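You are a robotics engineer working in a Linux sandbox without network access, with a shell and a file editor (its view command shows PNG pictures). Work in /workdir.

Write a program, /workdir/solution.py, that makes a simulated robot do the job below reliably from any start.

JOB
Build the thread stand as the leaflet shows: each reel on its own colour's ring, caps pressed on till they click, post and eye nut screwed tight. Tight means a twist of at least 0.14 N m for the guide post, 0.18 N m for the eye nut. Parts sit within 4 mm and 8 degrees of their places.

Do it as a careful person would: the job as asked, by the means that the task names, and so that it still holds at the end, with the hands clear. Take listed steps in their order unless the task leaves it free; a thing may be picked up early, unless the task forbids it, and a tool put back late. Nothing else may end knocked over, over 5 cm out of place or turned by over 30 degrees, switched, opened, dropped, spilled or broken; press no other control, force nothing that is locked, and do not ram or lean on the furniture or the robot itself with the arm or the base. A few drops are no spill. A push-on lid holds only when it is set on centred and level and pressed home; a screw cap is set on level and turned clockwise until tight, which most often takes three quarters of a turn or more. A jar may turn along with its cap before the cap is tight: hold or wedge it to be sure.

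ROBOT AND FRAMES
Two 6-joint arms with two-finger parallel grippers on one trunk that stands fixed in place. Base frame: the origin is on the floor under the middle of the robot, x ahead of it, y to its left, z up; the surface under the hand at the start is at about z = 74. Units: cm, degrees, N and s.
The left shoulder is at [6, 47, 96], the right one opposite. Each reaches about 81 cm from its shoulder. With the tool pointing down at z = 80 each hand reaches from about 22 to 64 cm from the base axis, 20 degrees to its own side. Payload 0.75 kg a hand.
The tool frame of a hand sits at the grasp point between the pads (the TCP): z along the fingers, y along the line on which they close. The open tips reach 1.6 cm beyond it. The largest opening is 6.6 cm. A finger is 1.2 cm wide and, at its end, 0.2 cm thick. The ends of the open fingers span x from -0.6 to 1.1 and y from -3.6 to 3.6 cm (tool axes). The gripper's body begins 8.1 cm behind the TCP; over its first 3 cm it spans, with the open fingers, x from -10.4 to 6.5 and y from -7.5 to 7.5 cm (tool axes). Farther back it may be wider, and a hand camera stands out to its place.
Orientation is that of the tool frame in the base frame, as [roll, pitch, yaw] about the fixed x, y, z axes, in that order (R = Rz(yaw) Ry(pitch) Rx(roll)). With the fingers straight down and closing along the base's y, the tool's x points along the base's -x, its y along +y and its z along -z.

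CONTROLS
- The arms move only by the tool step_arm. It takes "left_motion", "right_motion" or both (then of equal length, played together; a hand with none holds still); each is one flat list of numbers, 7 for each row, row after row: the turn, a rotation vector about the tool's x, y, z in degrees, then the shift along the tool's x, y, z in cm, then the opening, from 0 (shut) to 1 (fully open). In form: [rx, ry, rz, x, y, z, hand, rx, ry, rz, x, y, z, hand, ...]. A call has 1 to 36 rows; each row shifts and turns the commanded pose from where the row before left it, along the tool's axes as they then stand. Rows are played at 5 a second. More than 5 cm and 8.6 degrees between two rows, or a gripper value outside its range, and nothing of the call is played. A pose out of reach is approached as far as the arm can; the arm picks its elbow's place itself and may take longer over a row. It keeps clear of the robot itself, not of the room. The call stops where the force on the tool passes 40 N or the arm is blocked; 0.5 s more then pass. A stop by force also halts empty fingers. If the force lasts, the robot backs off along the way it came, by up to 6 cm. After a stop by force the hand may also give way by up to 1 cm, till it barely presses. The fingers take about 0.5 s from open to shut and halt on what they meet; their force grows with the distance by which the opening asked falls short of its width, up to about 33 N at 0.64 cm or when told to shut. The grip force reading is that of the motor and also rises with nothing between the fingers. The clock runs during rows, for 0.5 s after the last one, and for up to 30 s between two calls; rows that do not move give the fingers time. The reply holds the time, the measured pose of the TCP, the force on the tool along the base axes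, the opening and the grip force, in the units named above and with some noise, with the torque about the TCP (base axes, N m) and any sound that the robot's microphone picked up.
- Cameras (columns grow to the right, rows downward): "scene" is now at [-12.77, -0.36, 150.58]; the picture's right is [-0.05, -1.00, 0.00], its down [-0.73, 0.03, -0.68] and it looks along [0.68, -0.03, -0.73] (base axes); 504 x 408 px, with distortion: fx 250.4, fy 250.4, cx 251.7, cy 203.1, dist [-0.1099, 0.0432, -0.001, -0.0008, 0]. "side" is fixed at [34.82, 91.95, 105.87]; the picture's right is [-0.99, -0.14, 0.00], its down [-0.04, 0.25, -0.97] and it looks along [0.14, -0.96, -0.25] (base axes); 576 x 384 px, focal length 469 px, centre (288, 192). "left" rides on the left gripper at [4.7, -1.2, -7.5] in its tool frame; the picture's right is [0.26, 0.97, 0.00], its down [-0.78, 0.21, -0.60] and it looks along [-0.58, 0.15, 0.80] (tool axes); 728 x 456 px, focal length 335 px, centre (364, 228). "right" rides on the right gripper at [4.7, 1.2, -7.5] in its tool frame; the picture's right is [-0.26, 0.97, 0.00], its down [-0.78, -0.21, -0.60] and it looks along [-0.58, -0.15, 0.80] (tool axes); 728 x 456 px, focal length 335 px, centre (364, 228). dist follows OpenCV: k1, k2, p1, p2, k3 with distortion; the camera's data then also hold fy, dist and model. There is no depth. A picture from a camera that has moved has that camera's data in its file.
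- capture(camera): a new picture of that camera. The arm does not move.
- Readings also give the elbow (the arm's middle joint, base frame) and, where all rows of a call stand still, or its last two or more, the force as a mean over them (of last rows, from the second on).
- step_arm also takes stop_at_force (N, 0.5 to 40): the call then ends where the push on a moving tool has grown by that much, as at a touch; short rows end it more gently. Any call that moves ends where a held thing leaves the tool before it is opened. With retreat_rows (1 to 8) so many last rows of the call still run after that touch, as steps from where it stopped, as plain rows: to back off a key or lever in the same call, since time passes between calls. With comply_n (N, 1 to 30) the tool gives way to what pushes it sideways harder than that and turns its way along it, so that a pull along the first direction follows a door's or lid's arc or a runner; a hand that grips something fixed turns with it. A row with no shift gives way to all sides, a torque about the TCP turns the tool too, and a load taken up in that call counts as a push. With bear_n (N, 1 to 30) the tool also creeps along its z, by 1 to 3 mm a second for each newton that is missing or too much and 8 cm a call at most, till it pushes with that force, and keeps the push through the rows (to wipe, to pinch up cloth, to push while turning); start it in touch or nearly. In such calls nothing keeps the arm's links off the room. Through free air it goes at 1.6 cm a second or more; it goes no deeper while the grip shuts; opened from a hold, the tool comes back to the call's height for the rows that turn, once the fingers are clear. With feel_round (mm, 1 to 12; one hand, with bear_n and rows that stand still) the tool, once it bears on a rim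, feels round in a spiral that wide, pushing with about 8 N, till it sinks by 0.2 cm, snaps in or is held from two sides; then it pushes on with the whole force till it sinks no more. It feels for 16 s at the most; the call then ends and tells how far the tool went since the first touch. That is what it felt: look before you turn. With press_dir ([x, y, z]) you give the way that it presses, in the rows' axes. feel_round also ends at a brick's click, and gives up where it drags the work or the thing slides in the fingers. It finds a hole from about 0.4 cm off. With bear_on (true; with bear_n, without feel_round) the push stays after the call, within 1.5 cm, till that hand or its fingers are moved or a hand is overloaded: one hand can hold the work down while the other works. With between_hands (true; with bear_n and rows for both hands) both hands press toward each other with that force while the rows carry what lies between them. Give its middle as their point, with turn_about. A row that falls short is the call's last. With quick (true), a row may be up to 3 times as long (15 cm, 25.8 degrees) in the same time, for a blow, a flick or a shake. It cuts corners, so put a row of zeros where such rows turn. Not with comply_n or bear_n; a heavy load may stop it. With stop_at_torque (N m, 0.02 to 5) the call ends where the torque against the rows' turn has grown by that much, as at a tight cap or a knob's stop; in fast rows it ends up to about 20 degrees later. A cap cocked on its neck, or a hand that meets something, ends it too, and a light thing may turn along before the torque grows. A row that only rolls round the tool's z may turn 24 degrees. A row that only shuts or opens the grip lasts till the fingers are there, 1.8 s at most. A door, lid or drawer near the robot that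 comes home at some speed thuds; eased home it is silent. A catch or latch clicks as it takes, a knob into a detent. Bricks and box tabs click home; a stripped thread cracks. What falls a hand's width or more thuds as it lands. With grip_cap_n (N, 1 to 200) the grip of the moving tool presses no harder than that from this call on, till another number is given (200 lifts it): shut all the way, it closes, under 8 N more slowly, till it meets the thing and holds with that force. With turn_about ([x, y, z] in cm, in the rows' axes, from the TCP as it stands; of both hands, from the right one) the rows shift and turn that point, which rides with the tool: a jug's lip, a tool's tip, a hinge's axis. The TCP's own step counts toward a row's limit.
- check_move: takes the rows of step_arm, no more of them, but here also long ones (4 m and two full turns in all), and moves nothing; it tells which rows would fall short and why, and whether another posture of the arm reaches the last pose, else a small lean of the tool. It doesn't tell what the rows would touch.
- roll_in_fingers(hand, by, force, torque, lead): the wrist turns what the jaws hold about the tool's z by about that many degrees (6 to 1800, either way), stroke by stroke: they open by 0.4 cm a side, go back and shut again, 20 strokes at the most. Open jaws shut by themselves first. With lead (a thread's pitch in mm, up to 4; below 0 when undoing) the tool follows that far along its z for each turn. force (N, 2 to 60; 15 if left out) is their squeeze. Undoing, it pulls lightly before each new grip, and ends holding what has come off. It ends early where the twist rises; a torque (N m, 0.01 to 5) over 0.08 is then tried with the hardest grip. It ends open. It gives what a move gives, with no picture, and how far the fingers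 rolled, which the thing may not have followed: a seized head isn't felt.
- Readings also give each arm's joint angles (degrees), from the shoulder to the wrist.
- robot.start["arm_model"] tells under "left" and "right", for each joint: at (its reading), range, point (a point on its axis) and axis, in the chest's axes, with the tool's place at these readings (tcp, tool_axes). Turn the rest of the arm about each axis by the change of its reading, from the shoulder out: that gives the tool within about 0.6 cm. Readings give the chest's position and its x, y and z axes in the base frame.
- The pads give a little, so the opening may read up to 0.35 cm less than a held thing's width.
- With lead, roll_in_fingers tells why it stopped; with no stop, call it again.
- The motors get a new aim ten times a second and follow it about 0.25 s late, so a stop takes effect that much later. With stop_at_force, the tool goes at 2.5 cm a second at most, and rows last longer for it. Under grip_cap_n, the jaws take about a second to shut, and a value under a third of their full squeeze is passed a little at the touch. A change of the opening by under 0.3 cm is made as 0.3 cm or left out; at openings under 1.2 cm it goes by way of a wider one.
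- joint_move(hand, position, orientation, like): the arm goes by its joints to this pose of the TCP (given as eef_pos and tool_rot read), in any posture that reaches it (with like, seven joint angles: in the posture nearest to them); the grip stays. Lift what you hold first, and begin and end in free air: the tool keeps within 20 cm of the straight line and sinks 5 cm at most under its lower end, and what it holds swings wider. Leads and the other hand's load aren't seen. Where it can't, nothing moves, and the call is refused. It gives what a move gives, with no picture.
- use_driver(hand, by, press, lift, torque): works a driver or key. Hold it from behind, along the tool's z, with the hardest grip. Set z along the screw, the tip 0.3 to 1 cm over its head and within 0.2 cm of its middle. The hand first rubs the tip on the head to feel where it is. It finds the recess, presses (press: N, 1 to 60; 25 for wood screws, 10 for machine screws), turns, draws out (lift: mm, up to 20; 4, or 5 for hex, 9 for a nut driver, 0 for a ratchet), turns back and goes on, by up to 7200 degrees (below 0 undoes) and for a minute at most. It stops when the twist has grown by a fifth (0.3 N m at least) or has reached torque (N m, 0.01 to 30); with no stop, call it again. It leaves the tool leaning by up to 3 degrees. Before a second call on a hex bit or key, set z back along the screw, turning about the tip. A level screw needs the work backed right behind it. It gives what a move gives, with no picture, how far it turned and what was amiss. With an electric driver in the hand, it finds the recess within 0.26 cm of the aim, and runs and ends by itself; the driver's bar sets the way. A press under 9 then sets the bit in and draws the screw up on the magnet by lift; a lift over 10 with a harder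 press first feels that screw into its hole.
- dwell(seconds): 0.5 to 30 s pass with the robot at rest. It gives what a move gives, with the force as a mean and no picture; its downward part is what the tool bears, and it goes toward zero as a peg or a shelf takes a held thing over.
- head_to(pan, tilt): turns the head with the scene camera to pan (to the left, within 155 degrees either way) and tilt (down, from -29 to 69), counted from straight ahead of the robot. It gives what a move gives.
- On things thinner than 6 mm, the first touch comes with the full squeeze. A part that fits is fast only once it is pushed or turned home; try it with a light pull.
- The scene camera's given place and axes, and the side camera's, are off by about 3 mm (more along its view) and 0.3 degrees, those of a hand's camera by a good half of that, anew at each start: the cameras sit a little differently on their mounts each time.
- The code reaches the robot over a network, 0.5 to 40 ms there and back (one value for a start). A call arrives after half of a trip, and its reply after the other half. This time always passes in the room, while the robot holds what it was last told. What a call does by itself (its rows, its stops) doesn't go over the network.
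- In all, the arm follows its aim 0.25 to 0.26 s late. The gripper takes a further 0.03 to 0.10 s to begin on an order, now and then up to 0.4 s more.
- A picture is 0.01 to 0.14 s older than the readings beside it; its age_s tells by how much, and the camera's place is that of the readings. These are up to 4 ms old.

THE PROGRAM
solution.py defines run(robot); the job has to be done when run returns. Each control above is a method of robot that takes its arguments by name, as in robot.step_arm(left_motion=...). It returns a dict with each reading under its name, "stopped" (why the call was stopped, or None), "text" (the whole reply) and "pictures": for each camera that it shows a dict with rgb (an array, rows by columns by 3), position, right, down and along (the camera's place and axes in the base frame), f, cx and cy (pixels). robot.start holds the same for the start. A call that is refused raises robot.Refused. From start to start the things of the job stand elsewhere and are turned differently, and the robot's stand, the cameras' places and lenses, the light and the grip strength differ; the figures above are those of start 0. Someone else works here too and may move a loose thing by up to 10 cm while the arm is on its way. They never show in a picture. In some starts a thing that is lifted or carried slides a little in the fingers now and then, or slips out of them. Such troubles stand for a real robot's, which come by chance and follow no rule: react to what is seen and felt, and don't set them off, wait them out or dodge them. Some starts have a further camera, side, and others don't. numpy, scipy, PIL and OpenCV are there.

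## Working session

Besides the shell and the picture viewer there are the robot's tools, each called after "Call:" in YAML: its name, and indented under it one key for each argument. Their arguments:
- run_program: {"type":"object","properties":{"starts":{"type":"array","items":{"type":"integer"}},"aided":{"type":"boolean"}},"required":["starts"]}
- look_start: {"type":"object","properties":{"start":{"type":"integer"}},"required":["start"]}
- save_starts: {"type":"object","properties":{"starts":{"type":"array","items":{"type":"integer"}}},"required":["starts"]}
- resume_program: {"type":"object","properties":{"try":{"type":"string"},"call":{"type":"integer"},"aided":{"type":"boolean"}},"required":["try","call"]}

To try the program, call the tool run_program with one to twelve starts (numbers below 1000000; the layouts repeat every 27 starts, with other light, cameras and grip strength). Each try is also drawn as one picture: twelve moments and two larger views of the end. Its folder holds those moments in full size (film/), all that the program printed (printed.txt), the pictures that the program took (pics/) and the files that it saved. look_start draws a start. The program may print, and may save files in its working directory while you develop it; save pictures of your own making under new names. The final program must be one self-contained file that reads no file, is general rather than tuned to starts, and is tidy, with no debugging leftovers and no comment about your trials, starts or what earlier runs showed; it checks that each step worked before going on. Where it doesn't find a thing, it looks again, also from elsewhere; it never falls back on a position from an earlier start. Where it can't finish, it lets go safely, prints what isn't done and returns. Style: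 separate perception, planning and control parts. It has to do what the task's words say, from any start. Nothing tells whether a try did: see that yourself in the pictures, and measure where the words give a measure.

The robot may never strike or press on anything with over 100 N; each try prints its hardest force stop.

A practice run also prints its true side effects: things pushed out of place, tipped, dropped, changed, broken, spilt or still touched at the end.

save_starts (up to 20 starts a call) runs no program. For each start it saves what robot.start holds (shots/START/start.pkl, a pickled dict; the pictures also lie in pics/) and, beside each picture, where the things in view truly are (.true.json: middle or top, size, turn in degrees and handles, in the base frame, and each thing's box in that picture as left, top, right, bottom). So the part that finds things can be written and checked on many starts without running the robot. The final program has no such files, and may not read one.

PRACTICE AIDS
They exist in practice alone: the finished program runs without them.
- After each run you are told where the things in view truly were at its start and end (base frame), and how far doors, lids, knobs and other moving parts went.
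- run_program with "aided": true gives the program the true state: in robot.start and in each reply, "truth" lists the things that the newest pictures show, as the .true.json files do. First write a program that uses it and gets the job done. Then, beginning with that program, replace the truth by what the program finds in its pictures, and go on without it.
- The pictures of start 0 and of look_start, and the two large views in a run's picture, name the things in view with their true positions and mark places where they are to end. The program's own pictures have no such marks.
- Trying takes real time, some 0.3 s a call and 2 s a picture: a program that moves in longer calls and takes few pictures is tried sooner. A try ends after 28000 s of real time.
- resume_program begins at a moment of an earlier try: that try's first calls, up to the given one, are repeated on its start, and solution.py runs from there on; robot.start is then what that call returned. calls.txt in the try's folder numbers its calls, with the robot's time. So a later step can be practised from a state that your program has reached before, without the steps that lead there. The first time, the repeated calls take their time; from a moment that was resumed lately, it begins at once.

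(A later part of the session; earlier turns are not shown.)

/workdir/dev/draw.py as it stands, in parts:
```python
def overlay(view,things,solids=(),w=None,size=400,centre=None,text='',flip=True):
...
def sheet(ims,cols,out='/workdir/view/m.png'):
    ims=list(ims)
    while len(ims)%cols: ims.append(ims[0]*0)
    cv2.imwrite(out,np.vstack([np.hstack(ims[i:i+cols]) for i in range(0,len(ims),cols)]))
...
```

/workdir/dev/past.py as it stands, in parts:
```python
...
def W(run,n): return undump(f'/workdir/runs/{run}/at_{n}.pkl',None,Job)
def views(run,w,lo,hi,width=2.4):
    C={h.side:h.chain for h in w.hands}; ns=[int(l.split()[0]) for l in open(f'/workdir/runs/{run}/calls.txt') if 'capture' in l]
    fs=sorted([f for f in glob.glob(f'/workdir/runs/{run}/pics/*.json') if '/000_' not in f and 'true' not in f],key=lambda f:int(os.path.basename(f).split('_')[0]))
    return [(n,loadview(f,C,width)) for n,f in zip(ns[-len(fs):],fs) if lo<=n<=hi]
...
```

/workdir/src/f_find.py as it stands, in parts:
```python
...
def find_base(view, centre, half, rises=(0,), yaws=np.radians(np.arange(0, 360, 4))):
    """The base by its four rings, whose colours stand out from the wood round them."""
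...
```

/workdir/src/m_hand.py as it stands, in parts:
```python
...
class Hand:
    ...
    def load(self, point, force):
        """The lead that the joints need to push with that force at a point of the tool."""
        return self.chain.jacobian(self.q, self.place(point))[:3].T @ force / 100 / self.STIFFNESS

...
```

```bash
cd /workdir; cat src/h_plan.py src/i_grasp.py
```

```text
# =============================================================================
# Planning
# =============================================================================

class Room:
    """The height of what stands on the table, for telling where a hand is free."""

    CELL = 0.2
    CORNER = np.array([0.0, -80.0])
    SIZE = (500, 800)

    def __init__(self, solids):
        self.height = np.full(self.SIZE, Bench.TABLE, np.float32)
        self.widened = {}
        for solid in solids:
            if isinstance(solid, Part):
                dots = solid.dots(0.12)
                np.maximum.at(self.height, self.cells(dots), dots[:, 2])
                continue
            rows, columns = self.cells(solid.corners)
            span = np.s_[rows.min():rows.max() + 1, columns.min():columns.max() + 1]
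            xy = self.CORNER + (np.moveaxis(np.mgrid[span], 0, -1) + 0.5) * self.CELL
            roofs = solid.planes[solid.planes[:, 2] > 0.01]
            top = (-(xy @ roofs[:, :2].T + roofs[:, 3]) / roofs[:, 2]).min(-1)
            under = solid.gap(np.dstack([xy, top])) < 0.01
            self.height[span] = np.maximum(self.height[span], top * under)

    def cells(self, points):
        cell = ((points[..., :2] - self.CORNER) / self.CELL).astype(np.int32)
        return np.clip(cell[..., 0], 0, self.SIZE[0] - 1), np.clip(cell[..., 1], 0, self.SIZE[1] - 1)

    def above(self, points, margin):
        """How high the points are above all that is within `margin` sideways."""
        size = 2 * round(margin / self.CELL) + 1
        if size not in self.widened:
            self.widened[size] = cv2.dilate(self.height, cv2.getStructuringElement(cv2.MORPH_ELLIPSE, (size, size)))
        return points[..., 2] - self.widened[size][self.cells(points)]

    def clearance(self, chain, q, opening, margin, held=None):
        """How far the hand could sink from each of these joint vectors."""
        p, R = chain.pose(q)
        blades, rest = Gripper.dots(round(opening, 1))
        if held is not None:
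            blades = np.vstack([blades, held.dots(0.6)])
        elbow, wrist, _, _ = chain.ideal_links(q + chain.error[:6])
        forearm = wrist[:, None] + np.linspace(0, 0.7, 8)[:, None] * (elbow - wrist)[:, None]
        return np.min([self.above(p[:, None] + blades @ inverse(R), margin).min(1),
                       self.above(p[:, None] + rest @ inverse(R), margin + 0.8).min(1) - 0.4,
                       self.above(forearm, 5).min(1) - 5], 0)


def rising(chain, q, height, step=2.0):
    """Joint vectors that take the tool straight up from q, as far as it gets; at the
    end of its reach it leans to get higher."""
    p, R = chain.pose(q)
    rises = np.linspace(0, height, int(height / step) + 2)
    leans = np.radians(sorted(np.arange(-30, 40, 1.5), key=abs))
    turns = exp_rot(leans[:, None] * unit(np.cross(p - chain.shoulder, UP))) @ R
    paths = chain.solve(p + rises[:, None, None] * UP, turns)
    good = chain.slack(paths) > min(0.02, chain.slack(q) - 0.001)
    return paths[np.arange(len(rises)), good.argmax(1)][np.logical_and.accumulate(good.any(1))]


def turning(R, point, at, angle, sink=0.0):
    """Tool poses that turn from R clockwise about the upright through `at`, with a point
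    of the tool staying on it and sinking by `sink`."""
    share = np.linspace(0, 1, int(abs(angle) / np.radians(7.6)) + 2)[1:]
    R = rot_z(-angle * share) @ R
    return at - sink * share[:, None] * UP - R @ point, R


def between(chain, q0, q1):
    """Joint vectors from q0 to q1, closer together at both ends."""
    p, R = chain.ideal_pose(np.linspace(q0, q1, 9))
    steps = np.maximum(np.linalg.norm(np.diff(p, axis=0), axis=1) / 3.6,
                       np.linalg.norm(log_rot(inverse(R[:-1]) @ R[1:]), axis=1) / np.radians(7))
    t = np.linspace(0, 1, int(max(8 * steps.max(), np.abs(q1 - q0).max() / np.radians(8))) + 4)
    return q0 + (t - 0.08 * np.sin(2 * np.pi * t))[:, None] * (q1 - q0)


def route(chain, room, q0, q1, opening, held, margin):
    """The lowest way up from q0, across, and down to q1, as three legs; None if there is none."""
    def free(path):
        fine = np.vstack([path, (path[1:] + path[:-1]) / 2])
        return room.clearance(chain, fine, opening, margin, held).min() > margin

    rises = (0, 1.5, 3, 5, 7, 10, 13, 17, 22)
    ups = [[leg for leg in (rising(chain, q, h) for h in rises) if free(leg[-1:])] for q in (q0, q1)]
    for up, down in sorted(itertools.product(*ups), key=lambda legs: sum(chain.pose(leg[-1])[0][2] for leg in legs)):
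        across = between(chain, up[-1], down[-1])
        if free(across):
            return up, across, down[::-1]
    return None


SIGHT = np.array([-0.34, 0.0, 0.94])    # the way from a hand's camera through the gap between its fingers


def viewpoints(chain, room, point, distances, margin, leans=(-30, -15, 0, 15, 30, 42)):
    """Joint vectors from which the hand's camera has the point in plain sight."""
    heading, lean, distance = grid(np.radians(np.arange(0, 360, 15)), np.radians(leans), distances)
    R = tool_rot(heading, lean)
    sight = unit(SIGHT - [0, chain.eye_at[1] / 9, 0])
    eye = point - distance[:, None] * (R @ sight)
    p = eye - R @ chain.eye_at
    q = chain.solve(p, R)
    good = chain.slack(q) > 0.05
    good[good] = room.clearance(chain, q[good], Gripper.WIDEST, margin) > margin
    return q[good]


def effort(q0, q1):
    return np.abs((q1 - q0) * [2.5, 2, 1.5, 1, 1, 0.8]).max(-1) + 0.2 * np.abs(q1 - q0).sum(-1)


def unlike(choices, first, count):
    """So many of the joint vectors as differ most, in an order that is quick to go through."""
    chosen = [first]
    for _ in range(count):
        apart = np.linalg.norm((choices[:, None] - np.array(chosen)) * [2, 2, 2, 1, 1.5, 0.8], axis=-1).min(1)
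        chosen.append(choices[apart.argmax()])
    tour = [chosen.pop(0)]
    while chosen:
        tour.append(chosen.pop(int(effort(tour[-1], np.array(chosen)).argmin())))
    return tour[1:]


# For each shape: the stretch of its length that gives the pads a hold, and where to aim them.
BANDS = {SPINDLE: ((1.6, 6.6), (3.3, 4.3, 5.4)), REEL: ((0.8, 5.0), (1.6, 2.9, 4.2)),
         CAP: ((0.06, 1.05), np.linspace(0.05, 1.05, 7)), DISC: ((0.12, 0.75), (0.45, 0.6, 0.75, 0.9)),
         NUT: ((0.08, 1.18), (0.55, 0.75, 0.95, 1.15)), POST: ((10.7, 13.4), (11.5, 12.3))}
SPINS = rot_z(np.radians(np.arange(0, 360, 10)))
ELBOW_ROOM = 1.5    # how much wider than a part the fingers open round it


def opening_for(shape):
    return 2 * shape.radius + ELBOW_ROOM


class Holds:
    """Ways to hold a shape, each as the part's middle and axes in the tool frame.  The
    part's axis always lies midway between the fingers, at some pitch to them."""

    def __init__(self, parts):
        self.parts = parts
        self.at, self.rot = np.array([p.at for p in parts]), np.array([p.rot for p in parts])
        self.pitch = np.arccos(np.clip(-self.rot[:, 2, 2], -1, 1))
        shape = parts[0].shape
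        band, step = np.linspace(*BANDS[shape][0], 40, retstep=True)
        points = self.at[:, None] + (band - shape.length / 2)[:, None] * self.rot[:, None, :, 2]
        cover = np.clip(Gripper.on_pad(points), 0, 0.45).sum(1) * step
        self.cost = 1.5 * np.square(np.maximum(1 - cover / 0.33, 0))

    @classmethod
    @functools.cache
    def all(cls, shape):
        parts = []
        for pitch, height, deep in zip(*grid(np.radians(np.arange(-180, 180, 6)), BANDS[shape][1], (0.4, 0.75))):
            axis = np.array([-math.sin(pitch), 0, -math.cos(pitch)])
            part = Part(shape, Gripper.PAD - deep * UP - (height - shape.length / 2) * axis, axis)
            if (deep < 0.5 or abs(axis[0]) > 0.5) and min(b.gap(part.dots(1.0)).min() for b in Gripper.BODY) > 1:
                parts.append(part)
        return cls([part for part, cost in zip(parts, cls(parts).cost) if cost < 0.9])


def stances(chain, room, part, holds, rise=4.0, spins=len(SPINS)):
    """For each hold, the cost of the best way to have the hand on the part where it is
    and to rise from there, and the joints for it.  Only so many `spins` of the hand
    about the part's axis are checked against the room."""
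    R = part.rot @ SPINS @ inverse(holds.rot)[:, None]
    p = part.at - np.einsum("nsij,nj->nsi", R, holds.at)
    cost, q = np.full(R.shape[:2], np.inf), np.zeros((*R.shape[:2], 6))
    good = (R[..., 2, 2] < -0.5) & (np.abs(R[..., 2, 1]) < 0.58)
    q[good] = chain.solve(p[good], R[good])
    slack = np.minimum(chain.slack(q[good]), chain.slack(chain.solve(p[good] + rise * UP, R[good])))
    cost[good] = (np.where(slack > 0.04, np.maximum(0.6 - 3 * slack, 0), np.inf) + 3 * R[good][:, 2, 1] ** 2
                  + 0.5 * (1 + R[good][:, 2, 2]) + 0.05 * np.square(q[good][:, [3, 5]]).sum(1))
    good = np.isfinite(cost) & (cost <= np.sort(cost, 1)[:, spins - 1:spins])
    cost[~good] = np.inf
    if good.any():
        tight, wide = (room.clearance(chain, q[good], opening_for(part.shape), margin) for margin in (0.2, 0.8))
        cost[good] += np.where(tight > 0.05, 1.2 * np.square(np.maximum(1 - tight / 0.4, 0)) + 0.6 * (wide < 0), np.inf)
    best = cost.argmin(1)
    return cost[np.arange(len(best)), best], q[np.arange(len(best)), best]


def seat_stances(chain, room, seat, holds):
    """As `stances`, for a seat; also gives which way up the part goes, as 1 or -1."""
    options = []
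    for sign in (1, -1)[:1 + (seat.shape is REEL)]:
        part = seat.filled()
        part.rot = frame_about(sign * UP)
        cost, q = stances(chain, room, part, holds, seat.depth + 2.5)
        pitch = holds.pitch if sign > 0 else np.pi - holds.pitch
        if seat.shape in (POST, NUT):
            cost = cost + np.where(pitch < 0.06, 0, 0.8) + (6 if seat.shape is POST else 20) * pitch ** 2
        else:
            cost = cost + (0.3 if seat.shape is REEL else 1.5) * pitch ** 2
        if seat.shape is SPINDLE:
            cost = cost + 0.15 * np.linalg.norm(holds.at - SPINDLE.length / 2 * holds.rot[..., 2] - Gripper.PAD, axis=1)
        options.append((cost, q, np.full(len(cost), sign)))
    best = np.argmin([cost for cost, _, _ in options], 0)
    return [np.array(values)[best, np.arange(len(best))] for values in zip(*options)]


def rest_spots(bench, room, chains, avoid=None):
    """Free places on the mat: two that suit each arm and two that both can share."""
    x, y = grid(np.arange(-11.5, 12), np.arange(-31.5, 32))
    spots = bench.mat.at + np.c_[x, y, 0 * x] @ bench.mat.rot.T
    spots = spots[room.above(spots, 4.4) > -0.3]
    if avoid:
        spots = spots[avoid(spots) < -4.4]
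    apart = np.array([np.linalg.norm((spots - chain.shoulder)[:, :2], axis=1) for chain in chains])
    cramped = 4.0 * (room.above(spots, 7) < -0.3) + 4.0 * (room.above(spots, 11) < -5)
    chosen = []
    for cost in (apart.max(0), *(np.abs(far - 47) for far in apart)):
        for _ in range(2):
            free = np.all([np.linalg.norm(spots - spot, axis=1) > 6 for spot in chosen] + [np.isfinite(cost)], 0)
            if free.any():
                chosen.append(spots[free][(cost + cramped)[free].argmin()])
    return chosen


class Relay:
    """Plans how a part gets to its goal: at once, or by being set down and taken anew,
    by the same hand or the other.  With no seat, the goal is any free place to rest."""

    def __init__(self, chains, bench, part, seat=None, avoid=None):
        self.chains, self.seat, self.holds = chains, seat, Holds.all(part.shape)
        self.room = Room(bench.solids(part))
        self.spots = rest_spots(bench, self.room, chains, avoid)
        self.rests, self.onward = [], np.zeros(0)
        self.ahead = np.array([seat_stances(chain, self.room, seat, self.holds)[0] if seat
                               else np.full(len(self.holds.cost), np.inf) for chain in chains])

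    def add_rests(self):
        """Work out, for each way to set the part down, what it costs from there on."""
        shape = self.holds.parts[0].shape
        standing = {REEL: [UP, -UP], CAP: [UP, -UP], NUT: [UP], DISC: [UP]}.get(shape, [])
        lying = [] if shape is DISC else list(level(np.radians(np.arange(0, 360, 30))))
        for spot, axis in itertools.product(self.spots, standing + lying):
            self.rests.append(Part(shape, spot, axis))
            self.rests[-1].at[2] = self.rests[-1].resting(Bench.FELT)
        costs = np.array([[stances(chain, self.room, rest, self.holds, spins=2)[0] for chain in self.chains]
                          for rest in self.rests])
        rolling = np.array([0.6 * (abs(rest.axis[2]) < 0.5) for rest in self.rests])
        direct = self.ahead
        for _ in range(3):
            taking = (costs + self.holds.cost + self.ahead).min((1, 2)) + 1 if self.seat else 0
            self.onward = rolling + taking
            self.ahead = np.minimum(direct, (costs + self.onward[:, None, None]).min(0))

    def first(self, part, direct=False):
        """How to take the part: the cost of all that follows, which arm, the hold and the joints."""
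        cost, q = map(np.array, zip(*[stances(chain, self.room, part, self.holds) for chain in self.chains]))
        if (cost + self.holds.cost + self.ahead).min() > 2.5 and self.spots and not self.rests and not direct:
            self.add_rests()
        total = cost + self.holds.cost + self.ahead
        arm, hold = np.unravel_index(total.argmin(), total.shape)
        return total[arm, hold], arm, self.holds.parts[hold], q[arm, hold]

    def then(self, chain, held):
        """Where the held part goes next: the joints, and the rest or, for the seat, None."""
        holds = Holds([held])
        options = [(np.inf, None, None)]
        if self.seat:
            cost, q, _ = seat_stances(chain, self.room, self.seat, holds)
            options.append((cost[0], q[0], None))
        if min(option[0] for option in options) > 3 and self.spots and not self.rests:
            self.add_rests()
        for rest, onward in zip(self.rests, self.onward):
            if np.isfinite(onward):
                cost, q = stances(chain, self.room, rest, holds)
                options.append((cost[0] + onward, q[0], rest))
        cost, q, rest = min(options, key=lambda option: option[0])
        return (q, rest) if np.isfinite(cost) else self.anyhow(chain, held)

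    def anyhow(self, chain, held):
        """The joints and the place for setting the part down as nearly at rest as its hold allows."""
        heading, lean, spot = grid(np.radians(np.arange(0, 360, 30)), np.radians(np.arange(-42, 55, 6)), range(len(self.spots)))
        R = tool_rot(heading, lean)
        lowest = (held.dots(0.6) @ inverse(R))[..., 2].min(1)
        p = np.array(self.spots)[spot] - R @ held.at * [1, 1, 0] - lowest[:, None] * UP
        q = chain.solve(p, R)
        good = np.minimum(chain.slack(q), chain.slack(chain.solve(p + 4 * UP, R))) > 0.04
        good[good] = self.room.clearance(chain, q[good], opening_for(held.shape), 0.8) > 0
        if not good.any():
            raise Trouble(f"the {held.shape.name} can't be set down as it is held")
        askew = np.abs(np.arccos((R @ held.axis)[:, 2:]) - np.radians(STEADY[held.shape])).min(1)
        best = np.where(good, askew + 0.03 * np.abs(q[:, 3]), np.inf).argmin()
        return q[best], held.placed(p[best], R[best])


def sweep_of(base, stops):
    """A function that tells how far inside the base's track through these stops points lie."""
    legs = [np.linspace(a, b, 12) for a, b in zip([base.at, *stops], stops)]
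    bases = [Base(at, base.rot) for at in np.vstack(legs)]
    return lambda points: np.max([b.inside(points) for b in bases], 0)


def is_handy(at, chains, slack=0.0):
    """With the base there, can the right hand stand upright over it and the left one reach its holes?"""
    left, right = (np.linalg.norm((at - chain.shoulder)[:2]) for chain in chains)
    return right < 54.6 + slack and left < 66 + slack


def haul_plan(bench, chains):
    """Stops that take the base to a handy place, with few loose parts in the way."""
    base, best = bench.base, (np.inf, None)
    left, right = (chain.shoulder for chain in chains)
    fixed = np.vstack([s.dots(1.0) for s in bench.mat.solids()[1:] + [p for p in bench.loose if p.shape is POST]])
    others = [part.dots(1.0) for part in bench.loose if part.shape not in (POST, SPINDLE)]
    for x, y in zip(*grid(np.arange(33.0, 47), np.arange(-14.0, 3))):
        end = np.array([x, y, base.at[2]])
        reach = np.linalg.norm((end - right)[:2])
        if not is_handy(end, chains) or bench.mat.inside(end) < 6.3:
            continue
        for stops in ([end], [np.array([x, base.at[1], base.at[2]]), end]):
            sweep = sweep_of(base, stops)
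            cost = (0.25 * np.linalg.norm((end - left)[:2]) + 0.3 * max(0, reach - 53) + 0.2 * len(stops)
                    + 0.2 * max(0, 8 - bench.mat.inside(end))
                    + 3 * max(0, sweep(fixed).max() - min(-2.5, base.inside(fixed).max() - 0.01))
                    + sum(sweep(dots).max() > -1.5 for dots in others))
            best = min(best, (cost, stops), key=lambda entry: entry[0])
    if best[1] is None:
        raise Trouble("the mat has no place for the base within the hands' reach")
    return best[1]


def tool_for(held, part, R):
    """The tool pose, turned as little as can be from R, that has the held part where `part` is."""
    R = turn_onto(R @ held.axis, part.axis) @ R
    return part.at - R @ held.at, R


def standoff(chain, room, whole_room, q, opening, least, held=None):
    """The shift back from q to where the hand has its goal in view and a free straight way to it."""
    p, R = chain.pose(q)
    up = unit(UP - R[2, 1] * R[:, 1])
    for share, distance in itertools.product((0.75, 0.4, 0), least + np.arange(0, 5, 1.5)):
        back = distance * unit(up - share * (up + R[:, 2]))
        path = chain.solve(p + np.linspace(0.1, 1, 7)[:, None] * back, R)
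        if (chain.slack(path).min() > 0.01 and room.clearance(chain, path, opening, 0.2).min() > 0
                and whole_room.clearance(chain, path[-1:], opening, 0.8, held)[0] > 0.5):
            return back
    return least * up
```

```bash
cd /workdir; ls runs | tail -12; cat dev/past.py; cat dev/devsol.py; grep -n -A22 "screw guide" runs/019_start202*/log.txt | cut -c1-220 | head -80
```

```text
014_start18
015_start0
016_start0
017_start18
018_start0
018_start18
019_start200
019_start201
019_start202
019_start203
019_start204
019_start205
exec(open('/workdir/dev/harness.py').read())
def W(run,n): return undump(f'/workdir/runs/{run}/at_{n}.pkl',None,Job)
def views(run,w,lo,hi,width=2.4):
    C={h.side:h.chain for h in w.hands}; ns=[int(l.split()[0]) for l in open(f'/workdir/runs/{run}/calls.txt') if 'capture' in l]
    fs=sorted([f for f in glob.glob(f'/workdir/runs/{run}/pics/*.json') if '/000_' not in f and 'true' not in f],key=lambda f:int(os.path.basename(f).split('_')[0]))
    return [(n,loadview(f,C,width)) for n,f in zip(ns[-len(fs):],fs) if lo<=n<=hi]
def crop(v,c,w=2.0,size=390,text=''): return overlay(v,[],centre=c,w=int(w*335/np.linalg.norm(c-v.at)),size=size,text=text)
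exec(open('/workdir/dev/harness.py').read())
def run(robot): devrun(robot)
109:#707 t1166 screw guide post lift 0.53
110-    seen guide post 0.63/144 [0.03 0.02 0.51] 0.5
111- 0.01    #717 t1188 stroke [36.16 -2.80 90.26] fr 0.01 0.10 0.10 0.11 0.09 -> False j6 150 w 2.47
112- 0.08    #734 t1222 stroke [36.05 -2.85 90.34] fr 0.08 0.12 0.13 0.10 0.11 -> False j6 150 w 2.48
113- 0.07    #752 t1257 stroke [36.14 -2.78 90.27] fr 0.07 0.12 0.09 0.11 0.08 -> False j6 150 w 2.47
114- 0.09    #767 t1289 stroke [36.02 -2.73 90.04] fr 0.09 0.10 0.10 0.08 0.10 -> False j6 150 w 2.5
115- 0.10    #782 t1319 stroke [36.06 -2.75 90.06] fr 0.10 0.10 0.26 0.38 0.36 0.33 0.25 0.11 0.23 0.39 0.56 0.51 -> True j6 28 w 2.45
116-    seen guide post 0.61/134 [-0.01 0.00 0.12] 0.5
117-#809 t1349 take disc right [57.50 -16.36 75.51] [0.00 0.00 1.00] lean 17 pitch -18 hold [0.26 0.00 1.39]
118-    held [0.30 -0.03 1.28] -18 w 3.52
119-#820 t1368 enter tension disc lean 18
120-    #824 t1375 hover r -0.01 t 0.04 z 0.39 | peck r -0.02 t -0.04 z -0.18 | bear r -0.02 t 0.07 z -1.70 Fz 2 | end r 0.04 t -0.13 z -1.20 False
121-    #836 t1386 hover r 0.03 t 0.01 z 0.47 | peck r 0.10 t -0.08 z 0.03 | end r 0.10 t -0.08 z 0.03 False
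122-    #849 t1403 hover r -0.01 t 0.08 z 0.34 | peck r -0.02 t 0.04 z -0.46 | bear r 0.00 t 0.07 z -1.69 Fz 7 | end r -0.07 t -0.03 z -1.66 True
123-    seen tension disc 0.88/138 [-0.05 -0.08 -0.01] 0.8
124-#860 t1413 take nut right [53.51 -35.06 76.34] [0.28 0.96 0.00] lean 29 pitch 59 hold [0.00 0.00 0.55]
125-      in hand #870 t1432 moved [-0.03 0.02 -0.26] 3.6 deg
126-    held [0.02 0.02 0.27] 56 w 2.43
127-#870 t1432 set_down [51.13 -33.87 76.65] [0.00 0.00 1.00] lean 56
128-    left [('nut', [51.0, -33.5, 76.7], 4)]
129-#878 t1446 take nut right [50.98 -33.49 76.65] [0.01 0.08 1.00] lean 4 pitch 0 hold [0.35 0.00 0.30]
130-      follow_up nut 0.73/66 [-0.01 -0.03 -0.49]
131-    held [0.29 -0.01 0.29] -1 w 2.38
```

```bash
cd /workdir; for s in 200 201 202 203 204 205; do echo == $s; grep -E "stroke|screw|enter (eye|guide)" runs/019_start$s/log.txt | cut -c1-230 | head -22; done
```

```text
== 200
#584 t996 enter guide post lean 1
#603 t1028 screw guide post lift 0.50
 0.06    #610 t1046 stroke [36.25 -2.71 90.32] fr 0.06 0.09 0.10 0.11 0.08 -> False j6 149 w 2.52
 0.09    #624 t1075 stroke [36.31 -2.65 90.23] fr 0.09 0.10 0.08 0.11 0.11 -> False j6 149 w 2.49
 0.07    #638 t1104 stroke [36.36 -2.74 90.15] fr 0.07 0.13 0.09 0.08 0.10 -> False j6 148 w 2.46
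 0.09    #652 t1133 stroke [36.33 -2.68 89.98] fr 0.09 0.09 0.12 0.15 0.09 -> False j6 149 w 2.46
 0.07    #666 t1162 stroke [36.28 -2.76 89.99] fr 0.07 0.27 0.31 0.31 0.35 0.35 0.55 0.54 -> True j6 -62 w 2.44
#768 t1313 enter eye nut lean 17
#958 t1548 enter eye nut lean 18
#1150 t1776 enter eye nut lean 18
#1335 t1994 enter eye nut lean 18
#1526 t2224 enter eye nut lean 17
#1697 t2424 enter eye nut lean 17
#1871 t2632 enter eye nut lean 18
#2054 t2857 enter eye nut lean 17
== 201
== 202
#689 t1140 enter guide post lean 0
#707 t1166 screw guide post lift 0.53
 0.01    #717 t1188 stroke [36.16 -2.80 90.26] fr 0.01 0.10 0.10 0.11 0.09 -> False j6 150 w 2.47
 0.08    #734 t1222 stroke [36.05 -2.85 90.34] fr 0.08 0.12 0.13 0.10 0.11 -> False j6 150 w 2.48
 0.07    #752 t1257 stroke [36.14 -2.78 90.27] fr 0.07 0.12 0.09 0.11 0.08 -> False j6 150 w 2.47
 0.09    #767 t1289 stroke [36.02 -2.73 90.04] fr 0.09 0.10 0.10 0.08 0.10 -> False j6 150 w 2.5
 0.10    #782 t1319 stroke [36.06 -2.75 90.06] fr 0.10 0.10 0.26 0.38 0.36 0.33 0.25 0.11 0.23 0.39 0.56 0.51 -> True j6 28 w 2.45
#889 t1464 enter eye nut lean 2
#1083 t1692 enter eye nut lean 4
#1123 t1739 screw eye nut lift 0.40
 0.05    #1131 t1753 stroke [36.10 -2.96 93.68] fr 0.05 0.10 0.09 0.10 0.10 -> False j6 150 w 2.41
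 0.09    #1149 t1788 stroke [35.99 -2.92 93.30] fr 0.09 0.10 0.12 0.10 0.12 -> False j6 150 w 2.41
 0.09    #1166 t1822 stroke [35.94 -3.00 93.33] fr 0.09 0.11 0.09 0.10 0.11 -> False j6 150 w 2.43
 0.11    #1182 t1854 stroke [35.97 -2.89 93.29] fr 0.11 0.10 0.14 0.10 0.11 -> False j6 150 w 2.45
 0.09    #1197 t1884 stroke [36.11 -2.93 93.24] fr 0.09 0.10 0.08 0.12 0.09 -> False j6 150 w 2.48
 0.07    #1214 t1918 stroke [36.10 -2.90 93.07] fr 0.07 0.09 0.11 0.11 0.12 -> False j6 150 w 2.41
 0.09    #1229 t1948 stroke [36.09 -2.96 93.09] fr 0.09 0.14 0.11 0.12 0.08 -> False j6 150 w 2.41
 0.07    #1246 t1982 stroke [36.04 -2.88 93.25] fr 0.07 0.11 0.12 0.23 0.32 0.33 0.43 0.35 0.38 0.31 0.33 0.31 0.30 0.22 0.16 0.16 0.18 0.26 0.36 0.43 0.35 0.34 0.35 0.29 0.26 0.21 0.21 -> False j6 139 w 2.41
 0.09    #1303 t2045 stroke [36.05 -2.97 93.20] fr 0.09 0.09 0.21 0.31 0.28 0.26 0.24 0.22 0.12 0.20 0.24 0.39 0.36 0.36 0.30 0.30 0.24 0.19 0.16 0.16 0.27 0.36 0.44 0.37 -> False j6 64 w 2.4
 0.10    #1360 t2108 stroke [35.91 -2.91 93.14] fr 0.10 0.13!!!    #1364 step_arm stopped in row 11 (right hand): the held thing left the tool; the commanded pose is now the measured one ['stopped in row 11 (right hand): the held 
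#1370 t2125 screw eye nut lift 0.00
#1379 t2142 screw eye nut lift 0.00
== 203
#613 t1039 enter guide post lean 0
#633 t1071 screw guide post lift 0.46
 0.08    #645 t1096 stroke [36.29 -2.87 90.34] fr 0.08 0.11 0.13 0.11 0.10 -> False j6 148 w 2.52
 0.08    #662 t1130 stroke [36.18 -2.96 90.29] fr 0.08 0.10 0.09 0.12 0.09 -> False j6 148 w 2.52
 0.07    #679 t1164 stroke [36.25 -2.94 90.23] fr 0.07 0.09 0.12 0.08 0.04 -> False j6 148 w 2.52
 0.09    #697 t1199 stroke [36.25 -3.06 89.98] fr 0.09 0.11 0.14 0.06 0.07 -> False j6 148 w 2.48
 0.10    #715 t1235 stroke [36.19 -2.85 89.98] fr 0.10 0.07 0.22 0.26 0.18 0.32 0.42 0.39 0.58 0.57 -> True j6 12 w 2.45
#822 t1393 enter eye nut lean 1
#852 t1431 screw eye nut lift 0.43
 0.09    #862 t1449 stroke [36.28 -2.94 93.54] fr 0.09 0.11 0.08 0.08 0.08 -> False j6 148 w 2.45
 0.10    #876 t1478 stroke [36.12 -2.94 93.46] fr 0.10 0.12 0.12 0.11 0.09 -> False j6 148 w 2.42
 0.09    #893 t1512 stroke [36.22 -3.00 93.41] fr 0.09 0.14 0.08 0.14 0.10 -> False j6 148 w 2.42
 0.09    #912 t1549 stroke [36.26 -2.99 93.24] fr 0.09 0.13 0.13 0.10 0.11 -> False j6 148 w 2.42
 0.08    #932 t1587 stroke [36.30 -2.90 93.10] fr 0.08 0.10 0.12 0.15 0.10 -> False j6 148 w 2.42
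 0.08    #949 t1621 stroke [36.25 -2.99 93.21] fr 0.08 0.08 0.10 0.08 0.13 -> False j6 148 w 2.42
 0.07    #964 t1652 stroke [36.11 -3.00 93.27] fr 0.07 0.13 0.08 0.08 0.10 -> False j6 148 w 2.42
 0.08    #980 t1684 stroke [36.10 -3.03 93.27] fr 0.08 0.13 0.19 0.26 0.31 0.25 0.24 0.12 0.12 0.21 0.28 0.35 0.36 0.41 0.33 0.42 0.34 0.36 0.30 0.28 0.26 0.22 0.12 0.21 0.26 -> False j6 58 w 2.38
 0.09    #1033 t1741 stroke [36.20 -2.94 93.22] fr 0.09 0.19 0.19 0.19 0.20 -> False j6 148 w 2.42
 0.11    #1049 t1773 stroke [36.12 -3.02 93.32] fr 0.11 0.20!!!    #1053 step_arm stopped in row 6 (right hand): the held thing left the tool; the commanded pose is now the measured one ['stopped in row 6 (right hand): the held th
#1059 t1789 screw eye nut lift 0.00
#1068 t1807 screw eye nut lift 0.00
#1078 t1829 screw eye nut lift 0.00
== 204
== 205
#599 t1025 enter guide post lean 0
#618 t1052 screw guide post lift 0.47
 0.07    #628 t1075 stroke [36.05 -2.38 90.38] fr 0.07 0.11 0.10 0.14 0.11 -> False j6 150 w 2.49
 0.07    #645 t1109 stroke [36.07 -2.43 90.20] fr 0.07 0.10 0.13 0.12 0.12 -> False j6 150 w 2.46
 0.09    #662 t1143 stroke [36.08 -2.36 90.15] fr 0.09 0.12 0.13 0.10 0.11 -> False j6 150 w 2.49
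 0.09    #681 t1181 stroke [36.14 -2.28 90.03] fr 0.09 0.13 0.11 0.10 0.12 -> False j6 150 w 2.49
 0.12    #697 t1213 stroke [35.99 -2.30 90.10] fr 0.12 0.20 0.24 0.37 0.47 0.45 -> True j6 6 w 2.44
#768 t1321 enter eye nut lean 2
#841 t1410 screw eye nut lift 0.00
 0.11    #852 t1431 stroke [36.17 -2.56 93.22] fr 0.11 0.13 0.13 0.11 0.11 -> False j6 150 w 2.49
 0.10    #869 t1465 stroke [36.06 -2.45 93.29] fr 0.10 0.11 0.10 0.11 0.11 -> False j6 150 w 2.41
 0.10    #884 t1496 stroke [36.09 -2.51 93.19] fr 0.10 0.10 0.12 0.10 0.13 -> False j6 150 w 2.41
 0.08    #898 t1526 stroke [36.07 -2.50 93.13] fr 0.08 0.11 0.13 0.11 0.13 -> False j6 150 w 2.41
 0.09    #912 t1556 stroke [36.05 -2.54 93.13] fr 0.09 0.14 0.11 0.12 0.14 -> False j6 150 w 2.41
 0.10    #929 t1590 stroke [36.06 -2.49 93.10] fr 0.10 0.10 0.15 0.10 0.12 -> False j6 150 w 2.41
 0.10    #945 t1622 stroke [36.11 -2.49 93.28] fr 0.10 0.09 0.10 0.13 0.12 -> False j6 150 w 2.41
 0.08    #961 t1655 stroke [36.11 -2.44 93.24] fr 0.08 0.24 0.28 0.32 0.36 0.42 0.36 0.37 0.38 0.33 0.29 0.15 0.21 0.21 0.23 0.32 0.24 0.04 0.03 0.10 0.18 0.23!!!    #1004 step_arm stopped in row 2 (right hand): the held thing lef
#1010 t1705 screw eye nut lift 0.00
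#1020 t1723 screw eye nut lift -0.00
 0.08    #1033 t1750 stroke [36.61 -1.01 93.16] fr 0.08 0.15 0.21 0.36 0.33 0.27 0.21 0.22 0.14 0.14 0.26 0.34 0.40 0.34 0.36 0.33 0.29 0.23 0.17 0.14 0.10 0.16 0.30 0.36 -> False j6 59 w 2.38
 0.07    #1088 t1812 stroke [36.81 -0.98 93.25] fr 0.07!!!    #1090 step_arm stopped in row 11 (right hand): the held thing left the tool; the commanded pose is now the measured one ['stopped in row 11 (right hand): the held thing
#1094 t1823 screw eye nut lift 0.00
```

```bash
cd /workdir; ls runs/019_start202 | grep -v pkl; for s in 202 203 205; do echo == $s; awk '/enter eye/{f=1} /screw eye/{f=0} f' runs/019_start$s/log.txt | grep -E "hover|enter|in hand" | sed -e 's/hover r [^|]*|//' | cut -c1-150 | head -26; done; for s in 200 202 203 205; do grep -A3 "enter guide" runs/019_start$s/log.txt | grep hover| cut -c1-170; done; python - <<'E'
import json,glob
f=sorted(glob.glob('/workdir/shots/0/pics/*.true.json'))[0]
d=json.load(open(f)); print(type(d)); 
for x in (d if isinstance(d,list) else d.get('things',d)):
    if 'nut' in str(x) or 'post' in str(x): print(x)
E
```

```text
calls.txt
film
film.png
log.txt
pics
printed.txt
sheet0.jpg
solution.py
== 202
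#889 t1464 enter eye nut lean 2
    #900 t1481  peck r -0.08 t 0.04 z -0.15 | bear r -0.08 t 0.04 z -0.15 Fz 8 | end r -0.06 t 0.06 z -0.22 False
    #916 t1499  peck r -0.15 t -0.01 z -0.20 | bear r -0.15 t -0.01 z -0.20 Fz 15      in hand #922 t1504 moved [-0.00 -0.06 -0.05] 7.1 deg
    #927 t1509  peck r 0.16 t 0.01 z 0.04 | end r 0.16 t 0.01 z 0.04 False
    #936 t1520  peck r -0.12 t 0.08 z 0.04 | end r -0.12 t 0.08 z 0.04 False
    #941 t1524  peck r 0.03 t 0.08 z 0.06 | end r 0.03 t 0.08 z 0.06 False
    #962 t1550  peck r 0.19 t 0.03 z 0.06 | end r 0.19 t 0.03 z 0.06 False
    #969 t1558  peck r -0.10 t -0.11 z 0.04 | end r -0.10 t -0.11 z 0.04 False
    #978 t1568  peck r 0.10 t -0.19 z 0.06 | end r 0.10 t -0.19 z 0.06 False
    #998 t1593  peck r 0.10 t -0.07 z 0.07 | end r 0.10 t -0.07 z 0.07 False
    #1006 t1602  peck r -0.20 t 0.03 z 0.05 | end r -0.20 t 0.03 z 0.05 False
    #1015 t1612  peck r 0.15 t 0.19 z 0.07 | end r 0.15 t 0.19 z 0.07 False
    #1024 t1623  peck r -0.10 t -0.21 z 0.08 | end r -0.10 t -0.21 z 0.08 False
    #1031 t1631  peck r 0.31 t 0.08 z 0.09 | end r 0.31 t 0.08 z 0.09 False
    #1040 t1642  peck r -0.24 t 0.00 z 0.05 | end r -0.24 t 0.00 z 0.05 False
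    #1048 t1651  peck r 0.16 t -0.20 z 0.07 | end r 0.16 t -0.20 z 0.07 False
    #1060 t1666  peck r -0.15 t 0.12 z 0.00 | end r -0.15 t 0.12 z 0.00 False
    #1067 t1673  peck r 0.26 t -0.08 z 0.04 | end r 0.26 t -0.08 z 0.04 False
    #1077 t1685  peck r -0.36 t 0.15 z -0.12 | end r -0.36 t 0.15 z -0.12 False
#1083 t1692 enter eye nut lean 4
    #1090 t1701  peck r -0.05 t 0.06 z -0.07 | end r -0.05 t 0.06 z -0.07 False
    #1103 t1717  peck r -0.04 t 0.01 z -0.09 | end r -0.04 t 0.01 z -0.09 False
    #1113 t1729  peck r 0.01 t 0.01 z -0.23 | bear r 0.02 t -0.01 z -0.23 Fz 13 | end r 0.01 t -0.07 z -0.24 True
== 203
#822 t1393 enter eye nut lean 1
    #842 t1422  peck r 0.05 t -0.03 z -0.37 | bear r 0.06 t -0.04 z -0.38 Fz 13 | end r 0.04 t -0.00 z -0.36 True
== 205
#768 t1321 enter eye nut lean 2
    #780 t1340  peck r -0.10 t -0.01 z 0.15 | end r -0.10 t -0.01 z 0.15 False
    #790 t1352  peck r -0.18 t -0.06 z -0.06 | end r -0.18 t -0.06 z -0.06 False
    #803 t1369  peck r -0.01 t -0.09 z -0.16 | bear r -0.00 t -0.09 z -0.18 Fz 6 | end r -0.06 t -0.07 z -0.11 False
    #818 t1386  peck r 0.03 t 0.04 z -0.23 | bear r 0.05 t 0.00 z -0.22 Fz 3 | end r 0.23 t 0.04 z 0.01 False
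    #830 t1398  peck r 0.23 t 0.03 z -0.32 | bear r 0.25 t 0.03 z -0.31 Fz 8 | end r 0.20 t 0.05 z -0.23 True
    #590 t1011 hover r 0.04 t -0.05 z 0.29 | peck r 0.15 t -0.11 z -0.21 | bear r 0.15 t -0.04 z -0.66 Fz 12 | end r 0.16 t 0.02 z -0.73 True
    #696 t1151 hover r 0.17 t 0.02 z 0.44 | peck r -0.09 t 0.01 z -0.27 | bear r -0.12 t 0.02 z -0.51 Fz 10 | end r 0.08 t 0.01 z -0.51 True
    #622 t1057 hover r 0.17 t -0.06 z 0.56 | peck r -0.22 t -0.06 z -0.40 | bear r -0.18 t -0.01 z -0.52 Fz 8 | end r -0.01 t 0.03 z -0.50 True
    #606 t1037 hover r 0.12 t 0.06 z 0.53 | peck r -0.12 t 0.02 z -0.35 | bear r -0.13 t 0.02 z -0.54 Fz 5 | end r -0.02 t 0.03 z -0.36 True
<class 'dict'>
{'name': 'guide post', 'centre': [51.5, -11.5, 82.7], 'size': [2.6, 2.6, 15.2], 'yaw': -90.0, 'tilt': 0, 'foot_top_z': [75.1, 90.3]}
{'name': 'eye nut', 'centre': [51.9, -31.7, 76.4], 'size': [2.5, 2.5, 3.1], 'yaw': -133.0, 'tilt': 90, 'foot_top_z': [75.1, 77.6]}
```

```bash
cd /workdir; grep -n -B7 -A8 "out of reach\|reach there" runs/019_start201/log.txt | cut -c1-260 | head -50; echo ======; grep -n -B6 -A3 "out of reach\|reach there" runs/019_start204/log.txt | cut -c1-260 | head -30; echo; grep -c snap runs/019_start202/log.txt; grep -B1 snap runs/019_start202/log.txt | cut -c1-200 | head
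```

```text
79-#542 t909 take cap left [36.14 28.44 74.94] [-0.02 0.32 0.95] lean 30 pitch -12 hold [0.28 0.00 1.43]
80-      in hand #555 t931 moved [0.04 -0.11 -0.35] 10.2 deg
81-    held [0.24 -0.11 1.12] -22 w 2.44
82-#555 t931 enter cap on the teal reel lean 22
83-      in hand #558 t937 moved [0.00 -0.01 -0.04] 5.1 deg
84-    #561 t941 hover r 0.04 t -0.03 z 0.51 | peck r -0.04 t -0.06 z -0.31   #567 step_arm None ['heard: snap']
85- | bear r 0.06 t 0.52 z -0.71 Fz 13 | end r 0.08 t 0.48 z -0.55 True
86:!!! Setback: the left hand doesn't reach there.
87-#570 t951 recover [('left', 4.0, None), ('right', 4.0, None)]
88-#582 t977 study [48.10 -1.16 76.10] 2 + [] - [] missing ['cap']
89-#586 t993 study [47.83 -10.57 76.10] 2 + [] - [] missing ['cap']
90-#590 t1007 study [42.86 8.18 76.10] 2 + [] - [] missing ['cap']
91-#594 t1020 study [54.67 9.34 76.10] 2 + [] - [] missing ['cap']
92-#598 t1034 study [54.90 12.18 76.10] 2 + [] - [] missing ['cap']
93-#603 t1048 study [30.97 8.40 76.10] 2 + [] - [] missing ['cap']
94-#607 t1060 study [41.50 0.00 76.10] 2 + [] - [] missing ['cap']
======
149-#775 t1368 take cap right [36.98 -20.85 75.60] [0.00 -0.00 1.00] lean 6 pitch 6 hold [0.38 0.00 1.43]
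150-      in hand #785 t1385 moved [0.02 -0.05 -0.04] 6.2 deg
151-    held [0.40 -0.05 1.43] 0 w 2.37
152-#785 t1385 enter cap on the teal reel lean 1
153-    #792 t1397 hover r 0.09 t 0.01 z 0.60 | peck r -0.07 t -0.05 z -0.53   #799 step_arm None ['heard: snap']
154- | bear r -0.05 t -0.07 z -1.02 Fz 14 | end r -0.01 t -0.05 z -0.68 True
155:!!! Setback: the right hand doesn't reach there.
156-#802 t1408 recover [('left', 3.96, None), ('right', 3.98, None)]
157-#805 t1411 take cap left [55.15 36.39 74.72] [0.00 0.00 -1.00] lean 53 pitch -126 hold [0.75 0.00 1.04]
158-      in hand #817 t1442 moved [-0.23 0.05 0.41] 0.8 deg

4
#541 t929 enter cap on the blue reel lean 4
    #551 t945 hover r 0.11 t -0.01 z 0.47 | peck r -0.04 t -0.03 z -0.62   #556 step_arm None ['heard: snap']
--
#571 t974 enter cap on the green reel lean 1
    #582 t990 hover r 0.04 t 0.02 z 0.25 | peck r 0.03 t 0.02 z -0.30   #591 step_arm None ['heard: snap']
--
#613 t1035 enter cap on the silver reel lean 0
    #617 t1041 hover r 0.09 t -0.04 z 0.53 | peck r -0.21 t -0.19 z -0.73   #624 step_arm None ['heard: snap']
--
    #656 t1097 hover r -0.02 t 0.07 z 0.48 | peck r -0.13 t -0.11 z 0.20 | end r -0.13 t -0.11 z 0.20 False
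```

```bash
cd /workdir; sed -n '/#1053/,$p' runs/019_start203/log.txt | cut -c1-200 | head -30; grep capture runs/019_start203/calls.txt | awk '$1>1050' | cut -c1-80 | head -30; ls runs/019_start203/*.pkl | tr '\n' ' '
```

```text
 0.11    #1049 t1773 stroke [36.12 -3.02 93.32] fr 0.11 0.20!!!    #1053 step_arm stopped in row 6 (right hand): the held thing left the tool; the commanded pose is now the measured one ['stopped in r
!!! Setback: the right hand stopped: stopped in row 6 (right hand): the held thing left the tool; the commanded pose is now the measured one.
#1056 t1786 recover [('left', 4.03, None), ('right', 3.99, None)]
#1059 t1789 screw eye nut lift 0.00
!!! Setback: the base isn't to be seen.
#1065 t1804 recover [('left', 4.03, None), ('right', 3.99, None)]
#1068 t1807 screw eye nut lift 0.00
!!! Setback: the base isn't to be seen.
#1075 t1825 recover [('left', 4.03, None), ('right', 3.99, None)]
#1078 t1829 screw eye nut lift 0.00
!!! Setback: the base isn't to be seen.
#1084 t1847 recover [('left', 4.03, None), ('right', 3.99, None)]
#1087 t1850 screw eye nut lift 0.00
!!! Setback: the base isn't to be seen.
#1093 t1869 recover [('left', 4.03, None), ('right', 3.99, None)]
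#1096 t1872 screw eye nut lift 0.00
!!! Setback: the base isn't to be seen.
#1104 t1892 recover [('left', 4.03, None), ('right', 3.99, None)]
#1107 t1895 screw eye nut lift 0.00
!!! Setback: the base isn't to be seen.
#1113 t1914 recover [('left', 4.03, None), ('right', 3.99, None)]
#1116 t1917 screw eye nut lift 0.00
!!! Setback: the base isn't to be seen.
#1123 t1937 recover [('left', 4.03, None), ('right', 3.99, None)]
#1126 t1940 screw eye nut lift 0.00
!!! Setback: the base isn't to be seen.
#1133 t1959 recover [('left', 4.03, None), ('right', 3.99, None)]
#1136 t1962 screw eye nut lift 0.00
!!! Setback: the base isn't to be seen.
#1142 t1981 recover [('left', 4.03, None), ('right', 3.99, None)]
1061 1792.8 s capture
1063 1798.6 s capture
1065 1804.2 s capture
1070 1813.8 s capture
1072 1819.6 s capture
1075 1825.8 s capture
1080 1836.0 s capture
1082 1841.8 s capture
1084 1847.2 s capture
1089 1857.4 s capture
1091 1863.3 s capture
1093 1869.1 s capture
1098 1878.7 s capture
1101 1885.5 s capture
1104 1892.5 s capture
1109 1902.8 s capture
1111 1908.6 s capture
1113 1914.3 s capture
1118 1924.5 s capture
1120 1930.4 s capture
1123 1937.1 s capture
1128 1947.4 s capture
1130 1953.2 s capture
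1133 1959.5 s capture
1138 1969.8 s capture
1140 1975.7 s capture
1142 1981.5 s capture
1147 1991.8 s capture
1149 1997.7 s capture
1151 2003.5 s capture
runs/019_start203/at_1059.pkl runs/019_start203/at_1068.pkl runs/019_start203/at_1078.pkl runs/019_start203/at_1087.pkl runs/019_start203/at_1096.pkl runs/019_start203/at_1107.pkl runs/019_start203/at_1116.pkl runs/019_start203/at_1126.pkl runs/019_start203/at_1136.pkl runs/019_start203/at_1145.pkl runs/019_start203/at_154.pkl runs/019_start203/at_193.pkl runs/019_start203/at_229.pkl runs/019_start203/at_264.pkl runs/019_start203/at_303.pkl runs/019_start203/at_345.pkl runs/019_start203/at_389.pkl runs/019_start203/at_426.pkl runs/019_start203/at_463.pkl runs/019_start203/at_496.pkl runs/019_start203/at_525.pkl runs/019_start203/at_568.pkl runs/019_start203/at_600.pkl runs/019_start203/at_633.pkl runs/019_start203/at_737.pkl runs/019_start203/at_790.pkl runs/019_start203/at_809.pkl runs/019_start203/at_852.pkl runs/019_start203/surveyed.pkl 
```

```bash
cd /workdir; cat dev/draw.py; cat > dev/r1.py <<'E'
exec(open('/workdir/dev/past.py').read())
import time
run='019_start203'; w=W(run,1059); b=w.bench
print(b.base.at, deg(math.atan2(b.base.rot[1,0],b.base.rot[0,0])))
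sh=[]
for n,v in views(run,w,1059,1076,4.0):
    t=time.time()
    if not isinstance(v,HandView):
        base=find_base(v,WORK_MIDDLE,WORK_HALF); print(n,'scene',base and (base.at,deg(math.atan2(base.rot[1,0],base.rot[0,0]))))
        sh.append(overlay(v,[base or b.base],centre=b.base.at,w=130,size=400,text=str(n)))
    else:
        seen=find_base(v,b.base.at[:2],(13,13),np.arange(-3,3.1,1.0),math.atan2(b.base.rot[1,0],b.base.rot[0,0])+np.radians(np.arange(-6,7,3)))
        print(n,'hand',seen and (seen.at,deg(math.atan2(seen.rot[1,0],seen.rot[0,0]))))
        sh.append(overlay(v,[seen or b.base],centre=b.base.at,w=200,size=400,text=str(n)))
sheet(sh,3,'view/m.png')
E
python dev/r1.py
```

```text
def overlay(view,things,solids=(),w=None,size=400,centre=None,text='',flip=True):
    c=view.project(things[0].at if centre is None else centre)
    if w is None:
        t=things[0]; w=int((np.hypot(t.shape.radius,t.shape.length/2) if hasattr(t,'shape') else 9)*1.25*view.focal/np.linalg.norm(t.at-view.at))+4
    k=size/(2*w); M=np.array([[k,0,size/2-k*c[0]],[0,k,size/2-k*c[1]]])
    if flip: M=np.array([[-k,0,size/2+k*c[0]],[0,-k,size/2+k*c[1]]])
    im=cv2.warpAffine(view.rgb,M,(size,size),flags=cv2.INTER_CUBIC)[...,::-1].copy()
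    for t in things:
        p,_=t.lines(view.at,3*np.linalg.norm(t.at-view.at)/view.focal); p=p[view.shows(p,solids)]
        for u in view.project(p)@M[:,:2].T+M[:,2]: cv2.circle(im,tuple(np.round(u*16).astype(int)),14,(255,0,255),-1,cv2.LINE_AA,4)
    for i,l in enumerate(text.split('\n')): cv2.putText(im,l,(3,13+13*i),0,0.42,(0,255,255))
    return im
def sheet(ims,cols,out='/workdir/view/m.png'):
    ims=list(ims)
    while len(ims)%cols: ims.append(ims[0]*0)
    cv2.imwrite(out,np.vstack([np.hstack(ims[i:i+cols]) for i in range(0,len(ims),cols)]))
V=lambda *a: np.array(a,float)
[36.18 -2.95 78.29] 0.7536060771416508
1061 hand None
1063 scene None
1065 hand (array([35.88, -4.15, 79.3 ]), np.float64(0.7536060771416508))
1070 hand None
1072 scene None
1075 hand (array([35.88, -4.15, 79.3 ]), np.float64(0.7536060771416508))
```

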